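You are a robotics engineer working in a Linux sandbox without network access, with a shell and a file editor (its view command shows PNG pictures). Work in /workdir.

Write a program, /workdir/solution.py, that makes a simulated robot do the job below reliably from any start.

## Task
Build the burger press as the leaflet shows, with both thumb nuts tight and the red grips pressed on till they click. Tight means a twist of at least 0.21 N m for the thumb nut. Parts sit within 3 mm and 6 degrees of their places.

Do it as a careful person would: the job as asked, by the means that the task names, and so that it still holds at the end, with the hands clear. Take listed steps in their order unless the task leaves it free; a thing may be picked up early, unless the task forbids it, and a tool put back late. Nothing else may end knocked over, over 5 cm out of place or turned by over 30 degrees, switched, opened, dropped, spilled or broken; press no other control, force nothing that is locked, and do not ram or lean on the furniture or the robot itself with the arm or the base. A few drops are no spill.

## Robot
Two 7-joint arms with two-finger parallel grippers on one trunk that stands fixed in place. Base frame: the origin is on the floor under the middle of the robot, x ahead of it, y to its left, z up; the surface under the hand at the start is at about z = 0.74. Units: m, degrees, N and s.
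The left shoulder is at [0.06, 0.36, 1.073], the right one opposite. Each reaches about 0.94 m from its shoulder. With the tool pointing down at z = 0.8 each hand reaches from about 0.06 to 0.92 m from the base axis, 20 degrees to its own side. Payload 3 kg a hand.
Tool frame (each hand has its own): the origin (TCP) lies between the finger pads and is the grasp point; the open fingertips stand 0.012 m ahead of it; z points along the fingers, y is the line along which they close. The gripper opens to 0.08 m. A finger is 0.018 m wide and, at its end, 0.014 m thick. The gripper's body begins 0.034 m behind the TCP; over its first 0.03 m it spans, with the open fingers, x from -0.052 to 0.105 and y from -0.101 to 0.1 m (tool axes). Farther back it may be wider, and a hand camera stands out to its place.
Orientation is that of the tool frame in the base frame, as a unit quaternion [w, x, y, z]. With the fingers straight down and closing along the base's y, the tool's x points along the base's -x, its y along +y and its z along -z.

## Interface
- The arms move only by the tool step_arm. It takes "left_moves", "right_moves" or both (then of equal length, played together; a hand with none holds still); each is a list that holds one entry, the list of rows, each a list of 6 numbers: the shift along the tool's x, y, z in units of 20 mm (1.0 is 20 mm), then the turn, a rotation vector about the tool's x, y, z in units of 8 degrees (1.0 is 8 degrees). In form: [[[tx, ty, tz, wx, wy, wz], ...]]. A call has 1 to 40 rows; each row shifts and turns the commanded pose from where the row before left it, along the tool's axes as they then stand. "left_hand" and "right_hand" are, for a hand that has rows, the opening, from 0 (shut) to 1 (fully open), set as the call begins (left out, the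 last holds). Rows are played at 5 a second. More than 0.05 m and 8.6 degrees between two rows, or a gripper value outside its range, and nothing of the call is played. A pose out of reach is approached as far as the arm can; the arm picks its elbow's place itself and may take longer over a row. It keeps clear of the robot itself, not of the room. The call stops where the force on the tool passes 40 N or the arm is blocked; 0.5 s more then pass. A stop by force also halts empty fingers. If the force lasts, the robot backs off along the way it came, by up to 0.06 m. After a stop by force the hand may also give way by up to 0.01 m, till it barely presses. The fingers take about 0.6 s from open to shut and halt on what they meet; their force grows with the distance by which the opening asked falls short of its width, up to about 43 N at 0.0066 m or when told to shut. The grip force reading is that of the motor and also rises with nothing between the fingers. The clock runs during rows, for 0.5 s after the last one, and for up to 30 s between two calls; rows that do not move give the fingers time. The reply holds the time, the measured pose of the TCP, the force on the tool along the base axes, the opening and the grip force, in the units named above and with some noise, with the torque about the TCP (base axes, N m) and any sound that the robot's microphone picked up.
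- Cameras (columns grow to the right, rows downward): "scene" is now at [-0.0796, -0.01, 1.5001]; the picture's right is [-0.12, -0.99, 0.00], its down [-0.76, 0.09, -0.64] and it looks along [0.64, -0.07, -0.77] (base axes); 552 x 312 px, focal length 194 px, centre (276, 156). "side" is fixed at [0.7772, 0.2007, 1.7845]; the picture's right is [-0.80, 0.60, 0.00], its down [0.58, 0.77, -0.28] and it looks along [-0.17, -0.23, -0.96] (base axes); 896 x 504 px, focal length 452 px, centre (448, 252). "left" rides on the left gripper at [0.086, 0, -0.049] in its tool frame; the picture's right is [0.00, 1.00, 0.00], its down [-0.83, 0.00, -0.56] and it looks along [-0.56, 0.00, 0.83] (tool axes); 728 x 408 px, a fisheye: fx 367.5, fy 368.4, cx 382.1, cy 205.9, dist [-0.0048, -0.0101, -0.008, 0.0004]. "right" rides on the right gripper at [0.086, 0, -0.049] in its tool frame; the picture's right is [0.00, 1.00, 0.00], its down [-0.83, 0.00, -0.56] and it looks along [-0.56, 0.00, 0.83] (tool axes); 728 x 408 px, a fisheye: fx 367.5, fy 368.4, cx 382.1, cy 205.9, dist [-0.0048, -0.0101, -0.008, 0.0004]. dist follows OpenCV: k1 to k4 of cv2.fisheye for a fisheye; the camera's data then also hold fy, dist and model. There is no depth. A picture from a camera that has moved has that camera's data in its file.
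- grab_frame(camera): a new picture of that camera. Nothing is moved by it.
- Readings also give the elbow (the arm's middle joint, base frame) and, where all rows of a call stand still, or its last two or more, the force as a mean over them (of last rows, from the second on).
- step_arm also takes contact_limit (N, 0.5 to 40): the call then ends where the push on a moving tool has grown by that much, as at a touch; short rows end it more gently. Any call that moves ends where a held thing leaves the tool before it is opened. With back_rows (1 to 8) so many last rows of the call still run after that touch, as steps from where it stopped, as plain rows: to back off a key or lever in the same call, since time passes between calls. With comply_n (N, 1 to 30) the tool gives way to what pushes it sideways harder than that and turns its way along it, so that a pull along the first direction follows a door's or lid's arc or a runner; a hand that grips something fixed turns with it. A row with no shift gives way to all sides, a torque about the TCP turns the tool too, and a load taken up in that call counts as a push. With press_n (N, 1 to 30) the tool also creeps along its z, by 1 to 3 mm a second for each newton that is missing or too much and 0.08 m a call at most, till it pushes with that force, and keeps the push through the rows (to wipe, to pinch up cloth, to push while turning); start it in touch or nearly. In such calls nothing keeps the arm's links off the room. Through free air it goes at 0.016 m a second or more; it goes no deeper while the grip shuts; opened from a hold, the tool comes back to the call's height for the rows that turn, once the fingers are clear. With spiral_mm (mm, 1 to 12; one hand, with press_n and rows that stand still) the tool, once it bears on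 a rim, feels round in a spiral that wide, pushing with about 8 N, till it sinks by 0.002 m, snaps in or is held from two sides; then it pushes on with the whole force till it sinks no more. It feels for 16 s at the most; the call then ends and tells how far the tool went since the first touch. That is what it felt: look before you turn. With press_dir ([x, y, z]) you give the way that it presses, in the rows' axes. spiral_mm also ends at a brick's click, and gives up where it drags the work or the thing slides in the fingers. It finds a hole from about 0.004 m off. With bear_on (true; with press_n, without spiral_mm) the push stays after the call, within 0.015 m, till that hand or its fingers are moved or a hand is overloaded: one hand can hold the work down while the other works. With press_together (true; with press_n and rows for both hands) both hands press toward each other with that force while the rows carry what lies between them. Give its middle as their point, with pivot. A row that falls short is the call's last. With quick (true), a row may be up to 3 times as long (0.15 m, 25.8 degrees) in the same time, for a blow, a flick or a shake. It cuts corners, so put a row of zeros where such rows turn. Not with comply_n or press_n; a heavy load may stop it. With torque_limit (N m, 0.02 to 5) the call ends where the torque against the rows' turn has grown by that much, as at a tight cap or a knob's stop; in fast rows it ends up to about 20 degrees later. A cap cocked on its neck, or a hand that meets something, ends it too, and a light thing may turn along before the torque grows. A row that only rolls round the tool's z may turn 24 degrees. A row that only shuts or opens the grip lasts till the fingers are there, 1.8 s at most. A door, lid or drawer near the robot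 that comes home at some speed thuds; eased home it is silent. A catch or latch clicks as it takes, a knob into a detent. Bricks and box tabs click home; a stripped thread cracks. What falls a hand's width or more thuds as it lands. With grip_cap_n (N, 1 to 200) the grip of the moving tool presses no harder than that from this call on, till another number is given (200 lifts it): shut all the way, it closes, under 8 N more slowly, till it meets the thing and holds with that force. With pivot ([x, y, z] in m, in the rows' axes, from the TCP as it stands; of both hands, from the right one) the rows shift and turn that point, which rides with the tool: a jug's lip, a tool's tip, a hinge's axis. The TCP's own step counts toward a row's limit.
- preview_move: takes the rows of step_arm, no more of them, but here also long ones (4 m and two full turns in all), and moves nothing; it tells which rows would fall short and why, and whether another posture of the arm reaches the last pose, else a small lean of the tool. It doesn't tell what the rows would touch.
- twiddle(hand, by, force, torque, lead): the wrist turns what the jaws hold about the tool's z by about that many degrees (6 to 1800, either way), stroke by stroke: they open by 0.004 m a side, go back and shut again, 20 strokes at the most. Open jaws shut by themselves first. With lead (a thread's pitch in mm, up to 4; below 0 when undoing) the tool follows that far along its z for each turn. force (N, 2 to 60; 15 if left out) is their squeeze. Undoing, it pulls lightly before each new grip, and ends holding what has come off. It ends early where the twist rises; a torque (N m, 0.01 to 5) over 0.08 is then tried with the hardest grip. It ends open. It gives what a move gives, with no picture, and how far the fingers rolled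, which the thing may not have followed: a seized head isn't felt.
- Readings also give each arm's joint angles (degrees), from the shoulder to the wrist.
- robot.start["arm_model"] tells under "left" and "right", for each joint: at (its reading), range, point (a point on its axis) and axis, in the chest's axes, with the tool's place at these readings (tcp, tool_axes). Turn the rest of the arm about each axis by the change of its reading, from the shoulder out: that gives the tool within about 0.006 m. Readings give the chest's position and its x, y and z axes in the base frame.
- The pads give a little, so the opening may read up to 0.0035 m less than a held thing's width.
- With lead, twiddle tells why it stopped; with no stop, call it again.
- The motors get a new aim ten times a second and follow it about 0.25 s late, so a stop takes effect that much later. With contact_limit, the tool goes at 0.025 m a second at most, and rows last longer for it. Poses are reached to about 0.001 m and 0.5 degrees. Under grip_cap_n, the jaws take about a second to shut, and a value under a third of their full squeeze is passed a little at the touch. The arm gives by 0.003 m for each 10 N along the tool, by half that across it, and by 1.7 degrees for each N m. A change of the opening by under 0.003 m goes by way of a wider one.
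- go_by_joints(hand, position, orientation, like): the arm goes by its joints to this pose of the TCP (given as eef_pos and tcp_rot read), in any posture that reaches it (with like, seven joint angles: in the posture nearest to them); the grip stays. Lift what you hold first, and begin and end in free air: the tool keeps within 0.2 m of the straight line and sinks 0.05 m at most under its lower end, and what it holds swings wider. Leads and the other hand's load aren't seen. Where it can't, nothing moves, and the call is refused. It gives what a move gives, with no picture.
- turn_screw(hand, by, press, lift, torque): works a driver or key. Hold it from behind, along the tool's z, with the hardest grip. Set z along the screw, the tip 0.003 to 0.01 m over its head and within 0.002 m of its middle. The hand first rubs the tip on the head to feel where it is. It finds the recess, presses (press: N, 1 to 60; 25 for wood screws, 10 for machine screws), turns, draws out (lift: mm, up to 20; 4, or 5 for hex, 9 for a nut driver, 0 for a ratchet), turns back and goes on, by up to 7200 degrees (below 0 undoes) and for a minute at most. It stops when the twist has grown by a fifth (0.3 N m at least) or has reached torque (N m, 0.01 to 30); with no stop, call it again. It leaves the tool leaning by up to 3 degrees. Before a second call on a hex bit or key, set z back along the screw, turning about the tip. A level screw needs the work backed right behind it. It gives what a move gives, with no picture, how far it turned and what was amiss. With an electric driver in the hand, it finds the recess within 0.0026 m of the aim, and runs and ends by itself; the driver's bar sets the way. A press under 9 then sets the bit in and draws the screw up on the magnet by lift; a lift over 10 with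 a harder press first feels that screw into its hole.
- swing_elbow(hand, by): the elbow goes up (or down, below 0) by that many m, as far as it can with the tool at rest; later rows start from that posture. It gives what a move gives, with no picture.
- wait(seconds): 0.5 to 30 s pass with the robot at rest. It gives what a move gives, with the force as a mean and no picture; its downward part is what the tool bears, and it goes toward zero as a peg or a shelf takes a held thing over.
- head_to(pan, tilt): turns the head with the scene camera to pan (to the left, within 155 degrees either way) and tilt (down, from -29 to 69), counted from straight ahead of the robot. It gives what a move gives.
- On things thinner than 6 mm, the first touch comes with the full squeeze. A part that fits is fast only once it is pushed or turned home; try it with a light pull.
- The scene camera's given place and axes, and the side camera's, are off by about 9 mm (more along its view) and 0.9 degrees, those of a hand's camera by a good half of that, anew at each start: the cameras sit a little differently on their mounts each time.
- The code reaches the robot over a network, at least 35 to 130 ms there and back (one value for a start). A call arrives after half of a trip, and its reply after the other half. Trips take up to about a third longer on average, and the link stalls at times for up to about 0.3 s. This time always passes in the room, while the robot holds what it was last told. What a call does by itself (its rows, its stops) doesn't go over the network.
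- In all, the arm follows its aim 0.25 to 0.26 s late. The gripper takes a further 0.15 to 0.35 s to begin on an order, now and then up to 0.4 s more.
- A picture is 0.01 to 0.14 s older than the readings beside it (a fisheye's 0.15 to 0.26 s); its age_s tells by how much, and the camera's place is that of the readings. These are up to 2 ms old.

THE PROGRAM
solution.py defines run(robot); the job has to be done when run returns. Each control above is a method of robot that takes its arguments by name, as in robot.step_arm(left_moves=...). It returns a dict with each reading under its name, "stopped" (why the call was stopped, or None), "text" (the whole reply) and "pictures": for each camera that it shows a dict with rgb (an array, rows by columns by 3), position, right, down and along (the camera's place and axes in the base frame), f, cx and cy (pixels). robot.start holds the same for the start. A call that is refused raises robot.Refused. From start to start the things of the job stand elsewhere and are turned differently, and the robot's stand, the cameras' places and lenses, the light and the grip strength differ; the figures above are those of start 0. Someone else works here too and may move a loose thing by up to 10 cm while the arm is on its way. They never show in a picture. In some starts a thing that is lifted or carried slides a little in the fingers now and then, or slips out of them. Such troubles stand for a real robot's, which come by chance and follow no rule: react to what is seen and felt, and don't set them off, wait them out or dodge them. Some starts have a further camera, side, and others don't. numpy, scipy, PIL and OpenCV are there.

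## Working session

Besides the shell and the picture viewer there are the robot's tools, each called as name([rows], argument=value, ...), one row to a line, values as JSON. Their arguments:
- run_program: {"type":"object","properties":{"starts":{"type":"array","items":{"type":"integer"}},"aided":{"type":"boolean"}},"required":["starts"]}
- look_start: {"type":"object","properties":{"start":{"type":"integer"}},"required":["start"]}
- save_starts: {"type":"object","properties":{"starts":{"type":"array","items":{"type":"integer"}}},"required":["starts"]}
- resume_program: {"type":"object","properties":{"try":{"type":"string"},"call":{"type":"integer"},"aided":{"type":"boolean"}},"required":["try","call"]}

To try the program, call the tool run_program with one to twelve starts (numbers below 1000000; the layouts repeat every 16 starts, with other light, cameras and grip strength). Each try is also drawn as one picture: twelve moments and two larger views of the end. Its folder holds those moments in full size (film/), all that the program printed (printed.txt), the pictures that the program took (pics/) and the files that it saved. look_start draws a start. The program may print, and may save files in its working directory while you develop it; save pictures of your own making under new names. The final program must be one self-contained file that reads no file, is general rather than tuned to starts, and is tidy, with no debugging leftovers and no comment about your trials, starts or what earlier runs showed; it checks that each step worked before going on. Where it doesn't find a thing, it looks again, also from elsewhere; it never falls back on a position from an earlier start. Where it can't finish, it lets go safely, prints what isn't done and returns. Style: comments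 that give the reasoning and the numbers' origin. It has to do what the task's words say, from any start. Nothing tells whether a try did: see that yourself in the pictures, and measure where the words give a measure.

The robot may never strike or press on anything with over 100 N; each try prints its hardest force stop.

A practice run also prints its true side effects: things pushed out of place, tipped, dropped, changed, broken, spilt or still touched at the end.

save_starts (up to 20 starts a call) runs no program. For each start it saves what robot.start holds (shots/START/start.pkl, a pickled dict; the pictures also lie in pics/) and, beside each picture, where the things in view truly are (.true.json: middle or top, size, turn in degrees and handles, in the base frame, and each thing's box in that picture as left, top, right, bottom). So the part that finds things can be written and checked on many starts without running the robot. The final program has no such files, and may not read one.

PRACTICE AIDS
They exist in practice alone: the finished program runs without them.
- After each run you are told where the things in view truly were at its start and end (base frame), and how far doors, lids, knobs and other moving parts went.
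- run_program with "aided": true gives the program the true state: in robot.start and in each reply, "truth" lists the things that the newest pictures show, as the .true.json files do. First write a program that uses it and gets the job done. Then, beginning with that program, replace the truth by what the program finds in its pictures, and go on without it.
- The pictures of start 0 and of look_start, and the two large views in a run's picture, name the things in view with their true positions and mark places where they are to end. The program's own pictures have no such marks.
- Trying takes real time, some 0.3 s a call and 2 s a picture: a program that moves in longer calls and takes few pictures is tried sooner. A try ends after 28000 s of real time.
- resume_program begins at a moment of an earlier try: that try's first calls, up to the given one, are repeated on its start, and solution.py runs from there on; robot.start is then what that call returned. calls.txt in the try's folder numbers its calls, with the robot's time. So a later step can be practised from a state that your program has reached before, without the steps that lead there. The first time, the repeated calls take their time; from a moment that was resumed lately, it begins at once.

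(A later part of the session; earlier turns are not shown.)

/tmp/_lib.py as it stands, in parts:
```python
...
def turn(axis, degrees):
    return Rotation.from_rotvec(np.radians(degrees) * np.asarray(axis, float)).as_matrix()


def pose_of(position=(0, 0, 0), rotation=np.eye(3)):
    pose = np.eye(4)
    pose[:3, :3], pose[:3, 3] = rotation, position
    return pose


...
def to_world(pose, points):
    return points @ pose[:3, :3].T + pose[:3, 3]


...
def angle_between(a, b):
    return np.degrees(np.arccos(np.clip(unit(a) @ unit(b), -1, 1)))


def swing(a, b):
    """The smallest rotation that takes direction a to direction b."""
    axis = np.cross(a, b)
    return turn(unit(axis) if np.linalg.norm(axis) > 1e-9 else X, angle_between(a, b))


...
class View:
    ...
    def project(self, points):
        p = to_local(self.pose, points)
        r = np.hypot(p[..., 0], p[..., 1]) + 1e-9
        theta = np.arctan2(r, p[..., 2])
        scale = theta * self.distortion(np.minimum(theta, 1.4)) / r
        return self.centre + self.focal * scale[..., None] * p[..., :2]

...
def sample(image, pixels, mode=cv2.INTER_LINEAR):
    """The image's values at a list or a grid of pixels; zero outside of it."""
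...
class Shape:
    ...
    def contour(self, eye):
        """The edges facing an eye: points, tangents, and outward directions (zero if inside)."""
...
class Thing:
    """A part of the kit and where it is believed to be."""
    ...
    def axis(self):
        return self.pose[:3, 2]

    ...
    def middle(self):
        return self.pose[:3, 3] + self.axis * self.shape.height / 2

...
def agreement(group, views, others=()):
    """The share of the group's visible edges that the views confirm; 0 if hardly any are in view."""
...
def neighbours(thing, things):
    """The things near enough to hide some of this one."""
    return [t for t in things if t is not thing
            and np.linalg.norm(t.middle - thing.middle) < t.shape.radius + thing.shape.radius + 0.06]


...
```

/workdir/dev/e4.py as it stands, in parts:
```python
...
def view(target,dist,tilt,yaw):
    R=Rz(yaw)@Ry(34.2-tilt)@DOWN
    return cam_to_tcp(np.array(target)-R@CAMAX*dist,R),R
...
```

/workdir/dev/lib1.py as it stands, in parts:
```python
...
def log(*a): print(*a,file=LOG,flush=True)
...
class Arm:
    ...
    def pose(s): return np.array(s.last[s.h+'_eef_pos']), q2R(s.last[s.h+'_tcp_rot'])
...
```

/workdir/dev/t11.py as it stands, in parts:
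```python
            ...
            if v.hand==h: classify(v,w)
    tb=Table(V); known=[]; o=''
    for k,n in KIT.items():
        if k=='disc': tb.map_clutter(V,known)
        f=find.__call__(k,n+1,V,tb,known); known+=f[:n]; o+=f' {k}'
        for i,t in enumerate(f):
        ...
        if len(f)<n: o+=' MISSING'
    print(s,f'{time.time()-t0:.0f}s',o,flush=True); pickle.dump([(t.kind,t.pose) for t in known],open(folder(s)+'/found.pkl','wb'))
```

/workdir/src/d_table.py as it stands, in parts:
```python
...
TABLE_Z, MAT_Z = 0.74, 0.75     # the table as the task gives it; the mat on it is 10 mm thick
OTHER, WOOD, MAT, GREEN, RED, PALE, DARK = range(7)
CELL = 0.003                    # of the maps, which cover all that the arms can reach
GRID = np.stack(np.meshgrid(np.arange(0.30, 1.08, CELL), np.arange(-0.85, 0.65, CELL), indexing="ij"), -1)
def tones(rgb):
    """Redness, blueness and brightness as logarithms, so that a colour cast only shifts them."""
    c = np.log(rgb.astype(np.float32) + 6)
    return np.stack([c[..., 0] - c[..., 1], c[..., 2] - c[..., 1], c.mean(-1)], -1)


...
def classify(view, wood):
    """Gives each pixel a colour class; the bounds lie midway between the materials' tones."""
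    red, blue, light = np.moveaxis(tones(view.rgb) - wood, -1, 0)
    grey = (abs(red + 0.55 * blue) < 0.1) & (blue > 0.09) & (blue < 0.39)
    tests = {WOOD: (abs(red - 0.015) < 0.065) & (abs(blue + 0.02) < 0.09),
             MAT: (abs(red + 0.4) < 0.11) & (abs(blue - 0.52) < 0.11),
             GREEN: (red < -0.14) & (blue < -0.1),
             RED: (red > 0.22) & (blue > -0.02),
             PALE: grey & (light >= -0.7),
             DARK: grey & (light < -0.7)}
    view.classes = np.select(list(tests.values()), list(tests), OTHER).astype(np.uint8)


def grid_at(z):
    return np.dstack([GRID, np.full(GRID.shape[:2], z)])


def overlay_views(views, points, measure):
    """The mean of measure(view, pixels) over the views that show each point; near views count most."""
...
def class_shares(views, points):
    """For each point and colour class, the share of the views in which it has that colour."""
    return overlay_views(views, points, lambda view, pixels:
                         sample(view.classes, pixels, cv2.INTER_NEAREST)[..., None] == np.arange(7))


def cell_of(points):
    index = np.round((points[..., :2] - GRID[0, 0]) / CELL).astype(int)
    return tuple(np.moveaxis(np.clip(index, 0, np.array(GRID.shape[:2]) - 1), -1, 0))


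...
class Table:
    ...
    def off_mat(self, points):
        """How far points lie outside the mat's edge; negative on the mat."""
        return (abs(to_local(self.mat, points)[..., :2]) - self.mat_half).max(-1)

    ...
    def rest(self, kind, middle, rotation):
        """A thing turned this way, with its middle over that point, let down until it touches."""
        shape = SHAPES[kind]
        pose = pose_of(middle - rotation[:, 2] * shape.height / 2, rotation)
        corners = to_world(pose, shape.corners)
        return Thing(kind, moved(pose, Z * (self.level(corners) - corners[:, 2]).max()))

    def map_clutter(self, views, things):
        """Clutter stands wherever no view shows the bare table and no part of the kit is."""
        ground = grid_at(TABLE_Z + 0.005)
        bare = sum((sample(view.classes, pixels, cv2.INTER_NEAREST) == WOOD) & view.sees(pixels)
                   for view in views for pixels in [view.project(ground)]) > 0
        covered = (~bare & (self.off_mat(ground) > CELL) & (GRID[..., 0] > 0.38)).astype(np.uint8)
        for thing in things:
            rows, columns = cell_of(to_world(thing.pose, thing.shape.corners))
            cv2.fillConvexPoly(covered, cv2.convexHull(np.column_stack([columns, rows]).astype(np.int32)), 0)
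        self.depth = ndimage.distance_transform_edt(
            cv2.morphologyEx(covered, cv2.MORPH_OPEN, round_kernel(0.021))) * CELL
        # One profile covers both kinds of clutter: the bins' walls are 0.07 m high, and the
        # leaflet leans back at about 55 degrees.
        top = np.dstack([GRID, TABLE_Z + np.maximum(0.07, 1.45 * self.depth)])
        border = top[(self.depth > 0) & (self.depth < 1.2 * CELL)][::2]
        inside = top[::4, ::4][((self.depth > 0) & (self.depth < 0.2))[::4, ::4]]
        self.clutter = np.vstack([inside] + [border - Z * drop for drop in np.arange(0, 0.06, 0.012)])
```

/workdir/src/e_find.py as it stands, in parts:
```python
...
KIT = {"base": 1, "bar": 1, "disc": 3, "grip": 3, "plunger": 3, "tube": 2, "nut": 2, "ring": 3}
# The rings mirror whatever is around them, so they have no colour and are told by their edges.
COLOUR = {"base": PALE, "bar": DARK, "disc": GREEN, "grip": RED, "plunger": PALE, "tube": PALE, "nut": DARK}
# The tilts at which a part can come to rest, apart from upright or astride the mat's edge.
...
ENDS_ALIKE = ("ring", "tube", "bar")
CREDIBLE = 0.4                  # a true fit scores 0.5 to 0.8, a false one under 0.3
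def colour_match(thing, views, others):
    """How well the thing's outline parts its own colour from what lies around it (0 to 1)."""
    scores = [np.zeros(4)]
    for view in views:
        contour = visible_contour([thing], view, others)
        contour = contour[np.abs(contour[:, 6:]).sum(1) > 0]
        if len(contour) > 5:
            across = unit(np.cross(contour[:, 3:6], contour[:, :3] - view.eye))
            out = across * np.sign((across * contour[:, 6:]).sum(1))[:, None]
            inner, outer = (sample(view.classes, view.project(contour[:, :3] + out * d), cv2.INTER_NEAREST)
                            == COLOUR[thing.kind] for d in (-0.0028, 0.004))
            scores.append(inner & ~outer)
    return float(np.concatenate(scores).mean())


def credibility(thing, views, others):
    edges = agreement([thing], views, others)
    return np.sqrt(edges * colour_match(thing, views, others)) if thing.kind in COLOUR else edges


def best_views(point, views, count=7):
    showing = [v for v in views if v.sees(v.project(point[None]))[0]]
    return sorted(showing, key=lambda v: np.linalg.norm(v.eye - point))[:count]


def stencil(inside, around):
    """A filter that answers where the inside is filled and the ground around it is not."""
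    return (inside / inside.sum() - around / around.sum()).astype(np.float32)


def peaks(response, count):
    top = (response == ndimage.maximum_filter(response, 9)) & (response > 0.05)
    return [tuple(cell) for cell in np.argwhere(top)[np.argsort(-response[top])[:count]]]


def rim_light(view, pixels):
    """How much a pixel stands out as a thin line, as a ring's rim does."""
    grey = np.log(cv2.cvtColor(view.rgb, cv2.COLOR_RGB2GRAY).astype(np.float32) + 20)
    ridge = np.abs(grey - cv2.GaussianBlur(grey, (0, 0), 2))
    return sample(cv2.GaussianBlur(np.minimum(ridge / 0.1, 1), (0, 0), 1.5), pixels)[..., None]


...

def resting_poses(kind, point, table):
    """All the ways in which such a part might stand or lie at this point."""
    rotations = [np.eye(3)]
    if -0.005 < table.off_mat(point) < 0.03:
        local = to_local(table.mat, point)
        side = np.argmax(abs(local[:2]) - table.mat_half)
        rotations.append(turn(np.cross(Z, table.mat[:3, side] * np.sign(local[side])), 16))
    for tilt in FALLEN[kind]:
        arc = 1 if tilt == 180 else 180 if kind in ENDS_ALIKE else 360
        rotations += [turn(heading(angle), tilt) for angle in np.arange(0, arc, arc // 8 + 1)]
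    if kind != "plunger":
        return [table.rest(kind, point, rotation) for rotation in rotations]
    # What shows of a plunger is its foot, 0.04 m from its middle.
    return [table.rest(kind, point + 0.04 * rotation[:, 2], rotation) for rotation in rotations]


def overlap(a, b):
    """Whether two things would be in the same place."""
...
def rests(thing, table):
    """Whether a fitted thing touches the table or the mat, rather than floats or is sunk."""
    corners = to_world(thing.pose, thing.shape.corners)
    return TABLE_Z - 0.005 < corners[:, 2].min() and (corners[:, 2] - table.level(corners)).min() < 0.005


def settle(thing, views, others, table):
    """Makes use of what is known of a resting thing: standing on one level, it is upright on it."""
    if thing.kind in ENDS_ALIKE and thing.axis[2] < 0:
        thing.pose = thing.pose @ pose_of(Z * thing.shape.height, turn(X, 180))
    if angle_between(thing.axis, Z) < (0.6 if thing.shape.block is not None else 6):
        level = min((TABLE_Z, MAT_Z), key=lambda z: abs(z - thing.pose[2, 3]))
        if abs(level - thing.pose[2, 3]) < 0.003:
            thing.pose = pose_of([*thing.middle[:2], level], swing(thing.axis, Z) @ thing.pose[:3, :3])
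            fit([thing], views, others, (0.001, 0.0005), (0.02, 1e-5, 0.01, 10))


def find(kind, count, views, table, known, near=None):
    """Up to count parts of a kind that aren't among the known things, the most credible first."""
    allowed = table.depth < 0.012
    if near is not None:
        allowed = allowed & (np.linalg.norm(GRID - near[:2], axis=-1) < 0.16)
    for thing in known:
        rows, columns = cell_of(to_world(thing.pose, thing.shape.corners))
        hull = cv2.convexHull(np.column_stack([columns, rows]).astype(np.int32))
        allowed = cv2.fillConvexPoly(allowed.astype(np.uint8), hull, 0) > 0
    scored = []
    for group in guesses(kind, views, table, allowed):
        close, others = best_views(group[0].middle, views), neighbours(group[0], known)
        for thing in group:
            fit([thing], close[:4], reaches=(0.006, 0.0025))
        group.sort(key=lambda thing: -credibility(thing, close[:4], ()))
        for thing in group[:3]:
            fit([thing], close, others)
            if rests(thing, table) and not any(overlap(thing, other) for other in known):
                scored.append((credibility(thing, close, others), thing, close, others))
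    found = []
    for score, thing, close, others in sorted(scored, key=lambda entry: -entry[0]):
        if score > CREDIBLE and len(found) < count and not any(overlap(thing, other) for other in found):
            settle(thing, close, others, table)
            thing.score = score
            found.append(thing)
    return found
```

View /workdir/view/a.png

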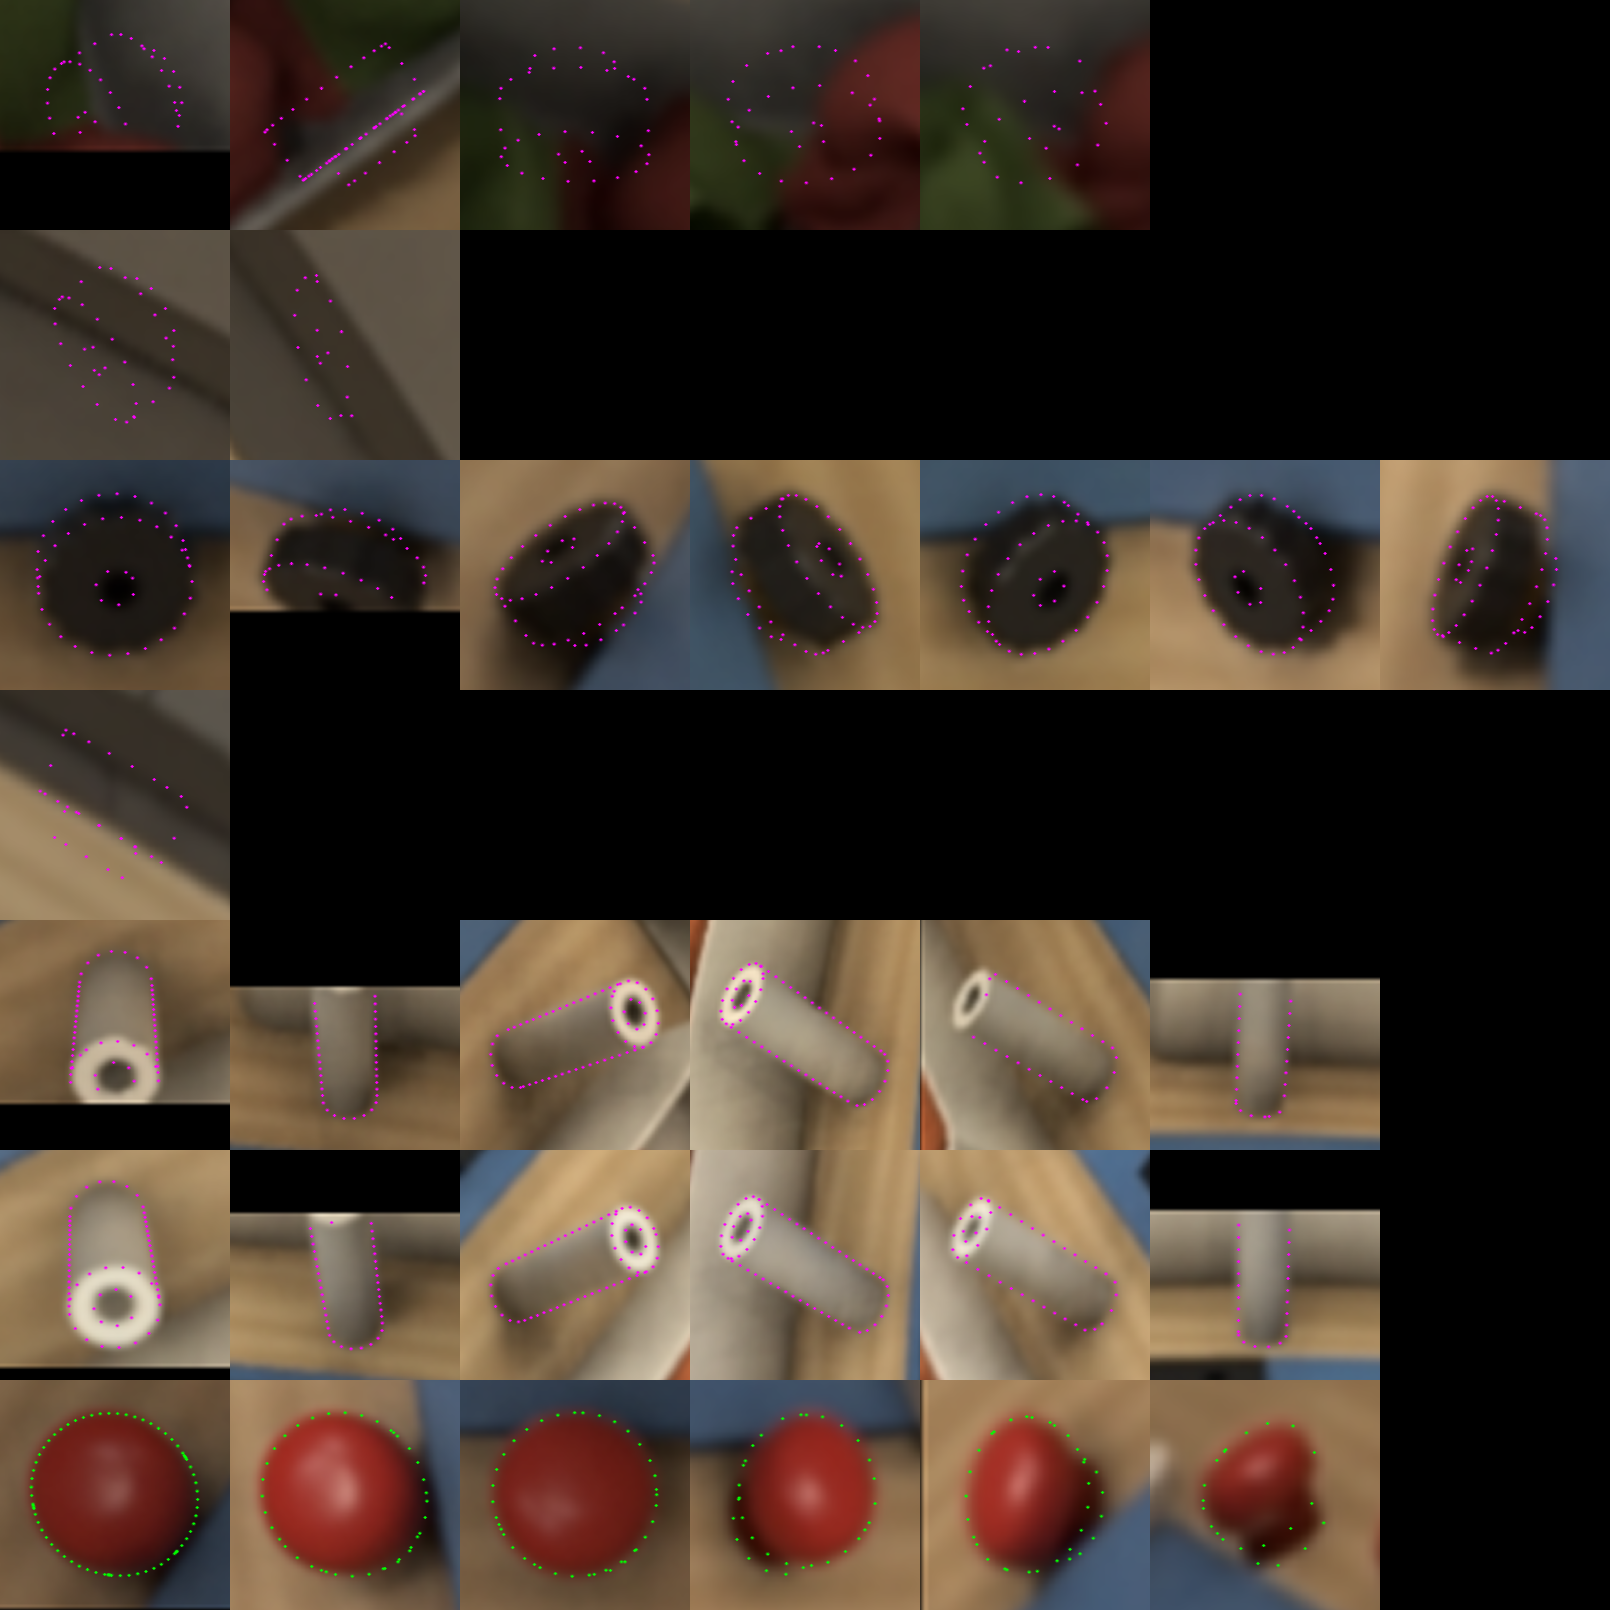

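```bash
cd /workdir; python3 - <<'E'
s=open('src/d_table.py').read()
s=s.replace("OTHER, WOOD, MAT, GREEN, RED, PALE, DARK = range(7)","OTHER, WOOD, MAT, GREEN, RED, PALE, DIM, DARK = range(8)")
s=s.replace('''PALE: grey & (light >= -0.7),
             DARK: grey & (light < -0.7)}''','''PALE: grey & (light > -0.3),
             DIM: grey & (light > -0.75),
             DARK: grey}''')
s=s.replace("== np.arange(7))","== np.arange(8))")
s=s.replace("covered = (~bare & (self.off_mat(ground) > CELL) & (GRID[..., 0] > 0.38)).astype(np.uint8)","covered = (~bare & (self.off_mat(ground) > CELL)).astype(np.uint8)")
s=s.replace('''        border = top[(self.depth > 0) & (self.depth < 1.2 * CELL)][::2]
        inside = top[::4, ::4][((self.depth > 0) & (self.depth < 0.2))[::4, ::4]]
''','''        stands = (self.depth > 0) & (GRID[..., 0] > 0.42)       # nearer than that, the table just ends
        border = top[stands & (self.depth < 1.2 * CELL)][::2]
        inside = top[::4, ::4][(stands & (self.depth < 0.2))[::4, ::4]]
''')
s=s.replace('''        for thing in things:
            rows, columns = cell_of(to_world(thing.pose, thing.shape.corners))
            cv2.fillConvexPoly(covered, cv2.convexHull(np.column_stack([columns, rows]).astype(np.int32)), 0)
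''','''        covered[footprints(things)] = 0
''')
s=s.replace('''def cell_of(points):
    index = np.round((points[..., :2] - GRID[0, 0]) / CELL).astype(int)
    return tuple(np.moveaxis(np.clip(index, 0, np.array(GRID.shape[:2]) - 1), -1, 0))
''','''def footprints(things):
    """The cells of the map that these things cover."""
    covered = np.zeros(GRID.shape[:2], np.uint8)
    for thing in things:
        cells = np.round((to_world(thing.pose, thing.shape.corners)[:, :2] - GRID[0, 0]) / CELL)
        cv2.fillConvexPoly(covered, cv2.convexHull(cells[:, ::-1].astype(np.int32)), 1)
    return covered > 0
''')
open('src/d_table.py','w').write(s)

s=open('src/e_find.py').read()
s=s.replace('''COLOUR = {"base": PALE, "bar": DARK, "disc": GREEN, "grip": RED, "plunger": PALE, "tube": PALE, "nut": DARK}''',
'''COLOUR = {"base": [PALE, DIM], "bar": [DARK], "disc": [GREEN], "grip": [RED], "plunger": [PALE, DIM],
          "tube": [PALE, DIM], "nut": [DIM, DARK]}''')
s=s.replace('''            inner, outer = (sample(view.classes, view.project(contour[:, :3] + out * d), cv2.INTER_NEAREST)
                            == COLOUR[thing.kind] for d in (-0.0028, 0.004))
''','''            pixels = view.project(np.stack([contour[:, :3] - 0.0028 * out, contour[:, :3] + 0.004 * out]))
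            inner, outer = np.isin(sample(view.classes, pixels, cv2.INTER_NEAREST), COLOUR[thing.kind])
''')
a=s.index('def rim_light'); b=s.index('def resting_poses')
s=s[:a]+'''def brightness(view, pixels):
    return tones(sample(view.rgb, pixels))[..., 2:]


def rim_light(view, pixels):
    """How much a pixel stands out as a thin line, as a ring's rim does."""
    grey = np.log(cv2.cvtColor(view.rgb, cv2.COLOR_RGB2GRAY).astype(np.float32) + 20)
    ridge = np.abs(grey - cv2.GaussianBlur(grey, (0, 0), 2))
    return sample(cv2.GaussianBlur(np.minimum(ridge / 0.1, 1), (0, 0), 1.5), pixels)[..., None]


# What gives a round part away from above: the height, what to measure there (None for the part's
# colour), and the inner and outer radius of the spot.  Standing parts first, then fallen ones.
SIGNS = {"disc": [(0.757, None, 0, 0.024), (0.77, None, 0, 0.008)],
         "grip": [(0.767, None, 0, 0.016)],
         "nut": [(0.762, None, 0, 0.013)],
         "plunger": [(0.758, None, 0, 0.024), (0.77, None, 0, 0.009)],
         "tube": [(0.82, brightness, 0.004, 0.01), (0.81, brightness, 0.004, 0.01), (0.755, None, 0, 0.009)],
         "ring": [(0.79, rim_light, 0.025, 0.031), (0.78, rim_light, 0.025, 0.031), (0.77, rim_light, 0, 0.025)]}


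def long_guesses(kind, views, table, allowed):
    """Groups of rough poses of the base or the bar, one group for each likely place."""
    shares = class_shares(views, grid_at(0.762))
    filled = shares[..., DARK] if kind == "bar" else 1 - shares[..., [WOOD, MAT]].sum(-1)
    offsets = np.dstack(np.mgrid[-56:57, -56:57]) * CELL
    angles, responses = np.arange(0, 180, 4), []
    for angle in angles:
        outside = (abs(offsets @ turn(Z, angle)[:2, :2]) - SHAPES[kind].block[:2]).max(-1)
        responses.append(cv2.filter2D(filled, -1, stencil(outside < 0, (outside > 0.003) & (outside < 0.018))))
    for cell in peaks(np.max(responses, 0) * allowed, 3):
        flat = turn(Z, angles[np.argmax([response[cell] for response in responses])])
        rotations = [flat, flat @ turn(X, 90)] if kind == "bar" else [flat]
        yield [table.rest(kind, np.r_[GRID[cell], 0], rotation) for rotation in rotations]


def round_guesses(kind, views, table, allowed):
    """Groups of rough poses of a round part, one group for each likely place."""
    radius, tried = np.hypot(*np.mgrid[-16:17, -16:17]) * CELL, []
    for z, measure, inner, outer in SIGNS[kind]:
        if measure is None:
            filled = class_shares(views, grid_at(z))[..., COLOUR[kind]].sum(-1)
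        else:
            filled = overlay_views(views, grid_at(z), measure)[..., 0]
        spot = (radius >= inner) & (radius < outer)
        response = cv2.filter2D(filled, -1, stencil(spot, abs(radius - outer - 0.01) < 0.005))
        if inner:
            hollow = cv2.filter2D(filled, -1, stencil(spot, (radius < 0.8 * inner) & (radius > inner - 0.012)))
            response = np.minimum(response, hollow)
        else:
            response = cv2.GaussianBlur(response, (0, 0), 1.5)
        for cell in peaks(response * allowed, KIT[kind] + 3):
            point = np.r_[GRID[cell], 0]
            if all(np.linalg.norm(point - p) > 0.008 for p in tried):
                tried.append(point)
                yield resting_poses(kind, point, table)


'''+s[b:]
s=s.replace('''    if kind != "plunger":
        return [table.rest(kind, point, rotation) for rotation in rotations]
    # What shows of a plunger is its foot, 0.04 m from its middle.
    return [table.rest(kind, point + 0.04 * rotation[:, 2], rotation) for rotation in rotations]
''','''    # What shows of a plunger is its foot, 0.04 m from its middle; of a tube, any piece of its length.
    shifts = {"plunger": (0.04,), "tube": (-0.018, 0, 0.018)}.get(kind, (0,))
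    return [table.rest(kind, point + shift * rotation[:, 2], rotation) for rotation in rotations
            for shift in (shifts if rotation[2, 2] < 1 else shifts[:1])]
''')
a=s.index('def settle(')
s=s[:a]+'''def settle(thing, views, others, table):
    """Sets a thing exactly upright on the table or the mat, unless the views speak against that."""
    if thing.kind in ENDS_ALIKE and thing.axis[2] < 0:
        thing.pose = thing.pose @ pose_of(Z * thing.shape.height, turn(X, 180))
    foot, tilt, corners = thing.pose[:3, 3], angle_between(thing.axis, Z), thing.shape.corners
    low = to_world(thing.pose, corners[corners[:, 2] < 0.009])
    astride = table.off_mat(low).min() < 0.002 and table.off_mat(low).max() > -0.002
    if tilt < (20 if not astride else 0.6 if thing.shape.block is not None else 6):
        level = min((TABLE_Z, MAT_Z), key=lambda z: abs(z - foot[2])) if astride else table.level(foot)
        upright = Thing(thing.kind, pose_of([*thing.middle[:2], level], swing(thing.axis, Z) @ thing.pose[:3, :3]))
        fit([upright], views, others, (0.002, 0.001, 0.0005), (0.02, 1e-5, 0.01, 10))
        if agreement([upright], views, others) > 0.85 * agreement([thing], views, others):
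            thing.pose = upright.pose


def find(kind, count, views, table, known, near=None):
    """Up to count parts of a kind that aren't among the known things, the most credible first."""
    allowed = (table.depth < 0.015) & ~footprints(known)
    if near is not None:
        allowed &= np.linalg.norm(GRID - near[:2], axis=-1) < 0.16
    scored = []
    for group in (round_guesses if kind in SIGNS else long_guesses)(kind, views, table, allowed):
        close, others = best_views(group[0].middle, views), neighbours(group[0], known)
        for thing in group:
            fit([thing], close[:4], reaches=(0.005,))
        group.sort(key=lambda thing: -credibility(thing, close[:4], ()))
        for thing in group[:3]:
            fit([thing], close, others)
            if rests(thing, table) and not any(overlap(thing, other) for other in known):
                scored.append((credibility(thing, close, others), thing, close, others))
    found = []
    for score, thing, close, others in sorted(scored, key=lambda entry: -entry[0]):
        if score > CREDIBLE and len(found) < count and not any(overlap(thing, other) for other in found):
            settle(thing, close, others, table)
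            thing.score = score
            found.append(thing)
    return found


'''
open('src/e_find.py','w').write(s)
s=open('dev/t11.py').read().replace("known+=f[:n]; o+=f' {k}'","known+=f[:n]; extra+=f[n:]; o+=f' {k}'").replace("known=[]; o=''","known=[]; extra=[]; o=''").replace("for t in known],open","for t in known+extra],open")
open('dev/t11.py','w').write(s)
E
cat > dev/all11.sh <<'E'
cd /workdir/dev; export OMP_NUM_THREADS=1 OPENBLAS_NUM_THREADS=1; (python3 t11.py 16 17 18 19 20 21 22 23 > /tmp/o1 & sleep 1; python3 t11.py 24 25 26 27 28 29 30 31 >/tmp/o2; wait; cat /tmp/o1 /tmp/o2)
E
bash dev/all11.sh
```

```text
16 14s  base .56/1 bar .60 disc .86 .84 .74 (.23) grip .86 .85 .83 (.26) plunger .70 .65 .64 (.28) tube .83 .76 (.25) nut .69 .30/123 (.27) ring .74 .70 .66 (.17)
17 13s  base .56 (.25) bar .62 disc .89 .84 .83 (.13) grip .86 .84 .61/77![-1. -.  .]t73 (.24) plunger .73/15 .66 .65 (.28) tube .84 .68 (.47) nut .72 .69 (.40) ring .73 .65 .60 (.39)
18 12s  base .56 (.14) bar .73 (.13) disc .87 .86 .78/15 (.27) grip .79 .76 .72 plunger .66 .62 .62 (.29) tube .82 .61/90 (.31) nut .65 .54 (.34) ring .67 .64 .62 (.37)
19 13s  base .55/3 (.23) bar .63 disc .90 .88 .85 (.21) grip .89 .81 .54/76 (.31) plunger .67 .66 .65 (.26) tube .84 .60 (.34) nut .66 .64 (.17) ring .76 .68 .61/14 (.30)
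20 13s  base .51/2 (.10) bar .75 (.11) disc .88 .84 .82 (.18) grip .87 .87 .81 (.27) plunger .67 .65 .63 (.29) tube .84 .66/90 (.44) nut .70 .65 (.21) ring .72 .68 .62 (.32)
21 14s  base .57 (.23) bar .67 (.28) disc .89 .87 .75 (.16) grip .87 .86 .80 (.22) plunger .71/16 .68 .67 (.28) tube .82 .68 (.46) nut .72 .70 (.36) ring .72 .71 .64 (.39)
22 13s  base .56 bar .55 disc .84 .81/13 .69 (.15) grip .85 .75/15![1. 1. .]t0 .74 (.25) plunger .63/19 .63 .61 (.28) tube .82 .73 (.26) nut .68 .65 (.36) ring .68 .64 .56/11 (.41)
23 14s  base .58 bar .75 disc .90 .89 .77 (.21) grip .89 .86 .86 (.26) plunger .69 .66/17 .64 (.29) tube .66 .29/84![194. 546. -23.]t0 (.26) nut .69 .62 (.44) ring .76 .70 .69 (.36)
24 14s  base .57 (.27) bar .70 (.19) disc .89 .88 .84 grip .85 .82 .68![ . -. -4.]t139 plunger .71 .64 .62 (.29) tube .84 .80 (.30) nut .70/12 .69 (.38) ring .66/15 .60 .60 (.33)
25 15s  base .55 (.22) bar .63 (.16) disc .84 .82 .78 (.22) grip .86 .81 .79 (.24) plunger .70/14 .67 .63 (.27) tube .81 .72 (.33) nut .65 .65 (.23) ring .69 .66 .58 (.31)
26 14s  base .58 bar .65 disc .87 .84 .81/22 (.21) grip .86 .84 .80 (.29) plunger .69/14 .68 .62 (.23) tube .63 .61 (.27) nut .68 .66 (.47) ring .74 .66 .64 (.43)
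27 12s  base .53/3 bar .66 disc .88 .86 .81 (.22) grip .87 .83 .75 (.26) plunger .69/16 .66 .61 (.30) tube .76 .58 (.35) nut .67 .66 (.43) ring .67 .61 .56 (.36)
28 13s  base .55 (.28) bar .57 (.35) disc .87 .77 .75 (.27) grip .86 .84 .80 (.26) plunger .69 .65 .61 (.30) tube .83 .79 (.42) nut .70 .69/11 (.35) ring .69 .65 .61 (.38)
29 14s  base .56 (.22) bar .60 (.22) disc .87 .79 .76 (.18) grip .84 .83 .83 (.19) plunger .69/16 .67 .64 (.29) tube .83 .82 (.30) nut .67 .67 (.38) ring .69 .66 .63 (.37)
30 14s  base .52 bar .64 disc .89 .88 .80/14 (.23) grip .88 .79 .78 (.17) plunger .67 .66 .63/15 (.24) tube .85 .73 (.25) nut .73 .70/14 (.34) ring .68 .66 .63 (.38)
31 16s  base .55 bar .58 (.22) disc .83 .83 .79 (.22) grip .87 .84 .81 (.25) plunger .69/13 .67 .61 (.26) tube .81 .65 (.25) nut .57/43 .56/45 (.25) ring .64 .62 .55 (.30)
```

```bash
cd /workdir; ls; ls src dev runs; wc -l src/*
```

```text
dev
pics
runs
shots
solution.py
src
start0
view
dev:
all11.sh
ba.py
ba2.py
data.py
e1.py
e2.py
e3.py
e4.py
e5.py
e6.py
e7.py
e8.py
kin.py
lib0.py
lib1.py
m2.py
m3.py
mont.py
t1.py
t10.py
t11.py
t12.py
t2.py
t3.py
t4.py
t5.py
t6.py
t7.py
t8.py
t9.py
vis.py

runs:
002_start0
003_start0
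004_start0
004_start1
004_start2
004_start3
005_start1
006_start1
007_start1
008_start1
009_start16
009_start17
009_start18
009_start19
009_start20
009_start21
009_start22
009_start23
010_start24
010_start25
010_start26
010_start27
010_start28
010_start29
010_start30
010_start31

src:
a_head.py
b_view.py
c_shape.py
d_table.py
e_find.py
   65 src/a_head.py
  122 src/b_view.py
  269 src/c_shape.py
  116 src/d_table.py
  175 src/e_find.py
  747 total
grab_frame gives NO readings. Camera STATED place has a ~1mm world bias; the TCP READING is true -> camera position = reading + R*nominal, R from camera axes (quaternion only 3 decimals).
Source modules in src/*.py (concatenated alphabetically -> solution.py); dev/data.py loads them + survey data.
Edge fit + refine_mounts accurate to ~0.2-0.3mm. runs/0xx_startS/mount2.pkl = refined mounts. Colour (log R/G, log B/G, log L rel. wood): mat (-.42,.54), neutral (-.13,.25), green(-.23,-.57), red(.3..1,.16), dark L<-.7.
```

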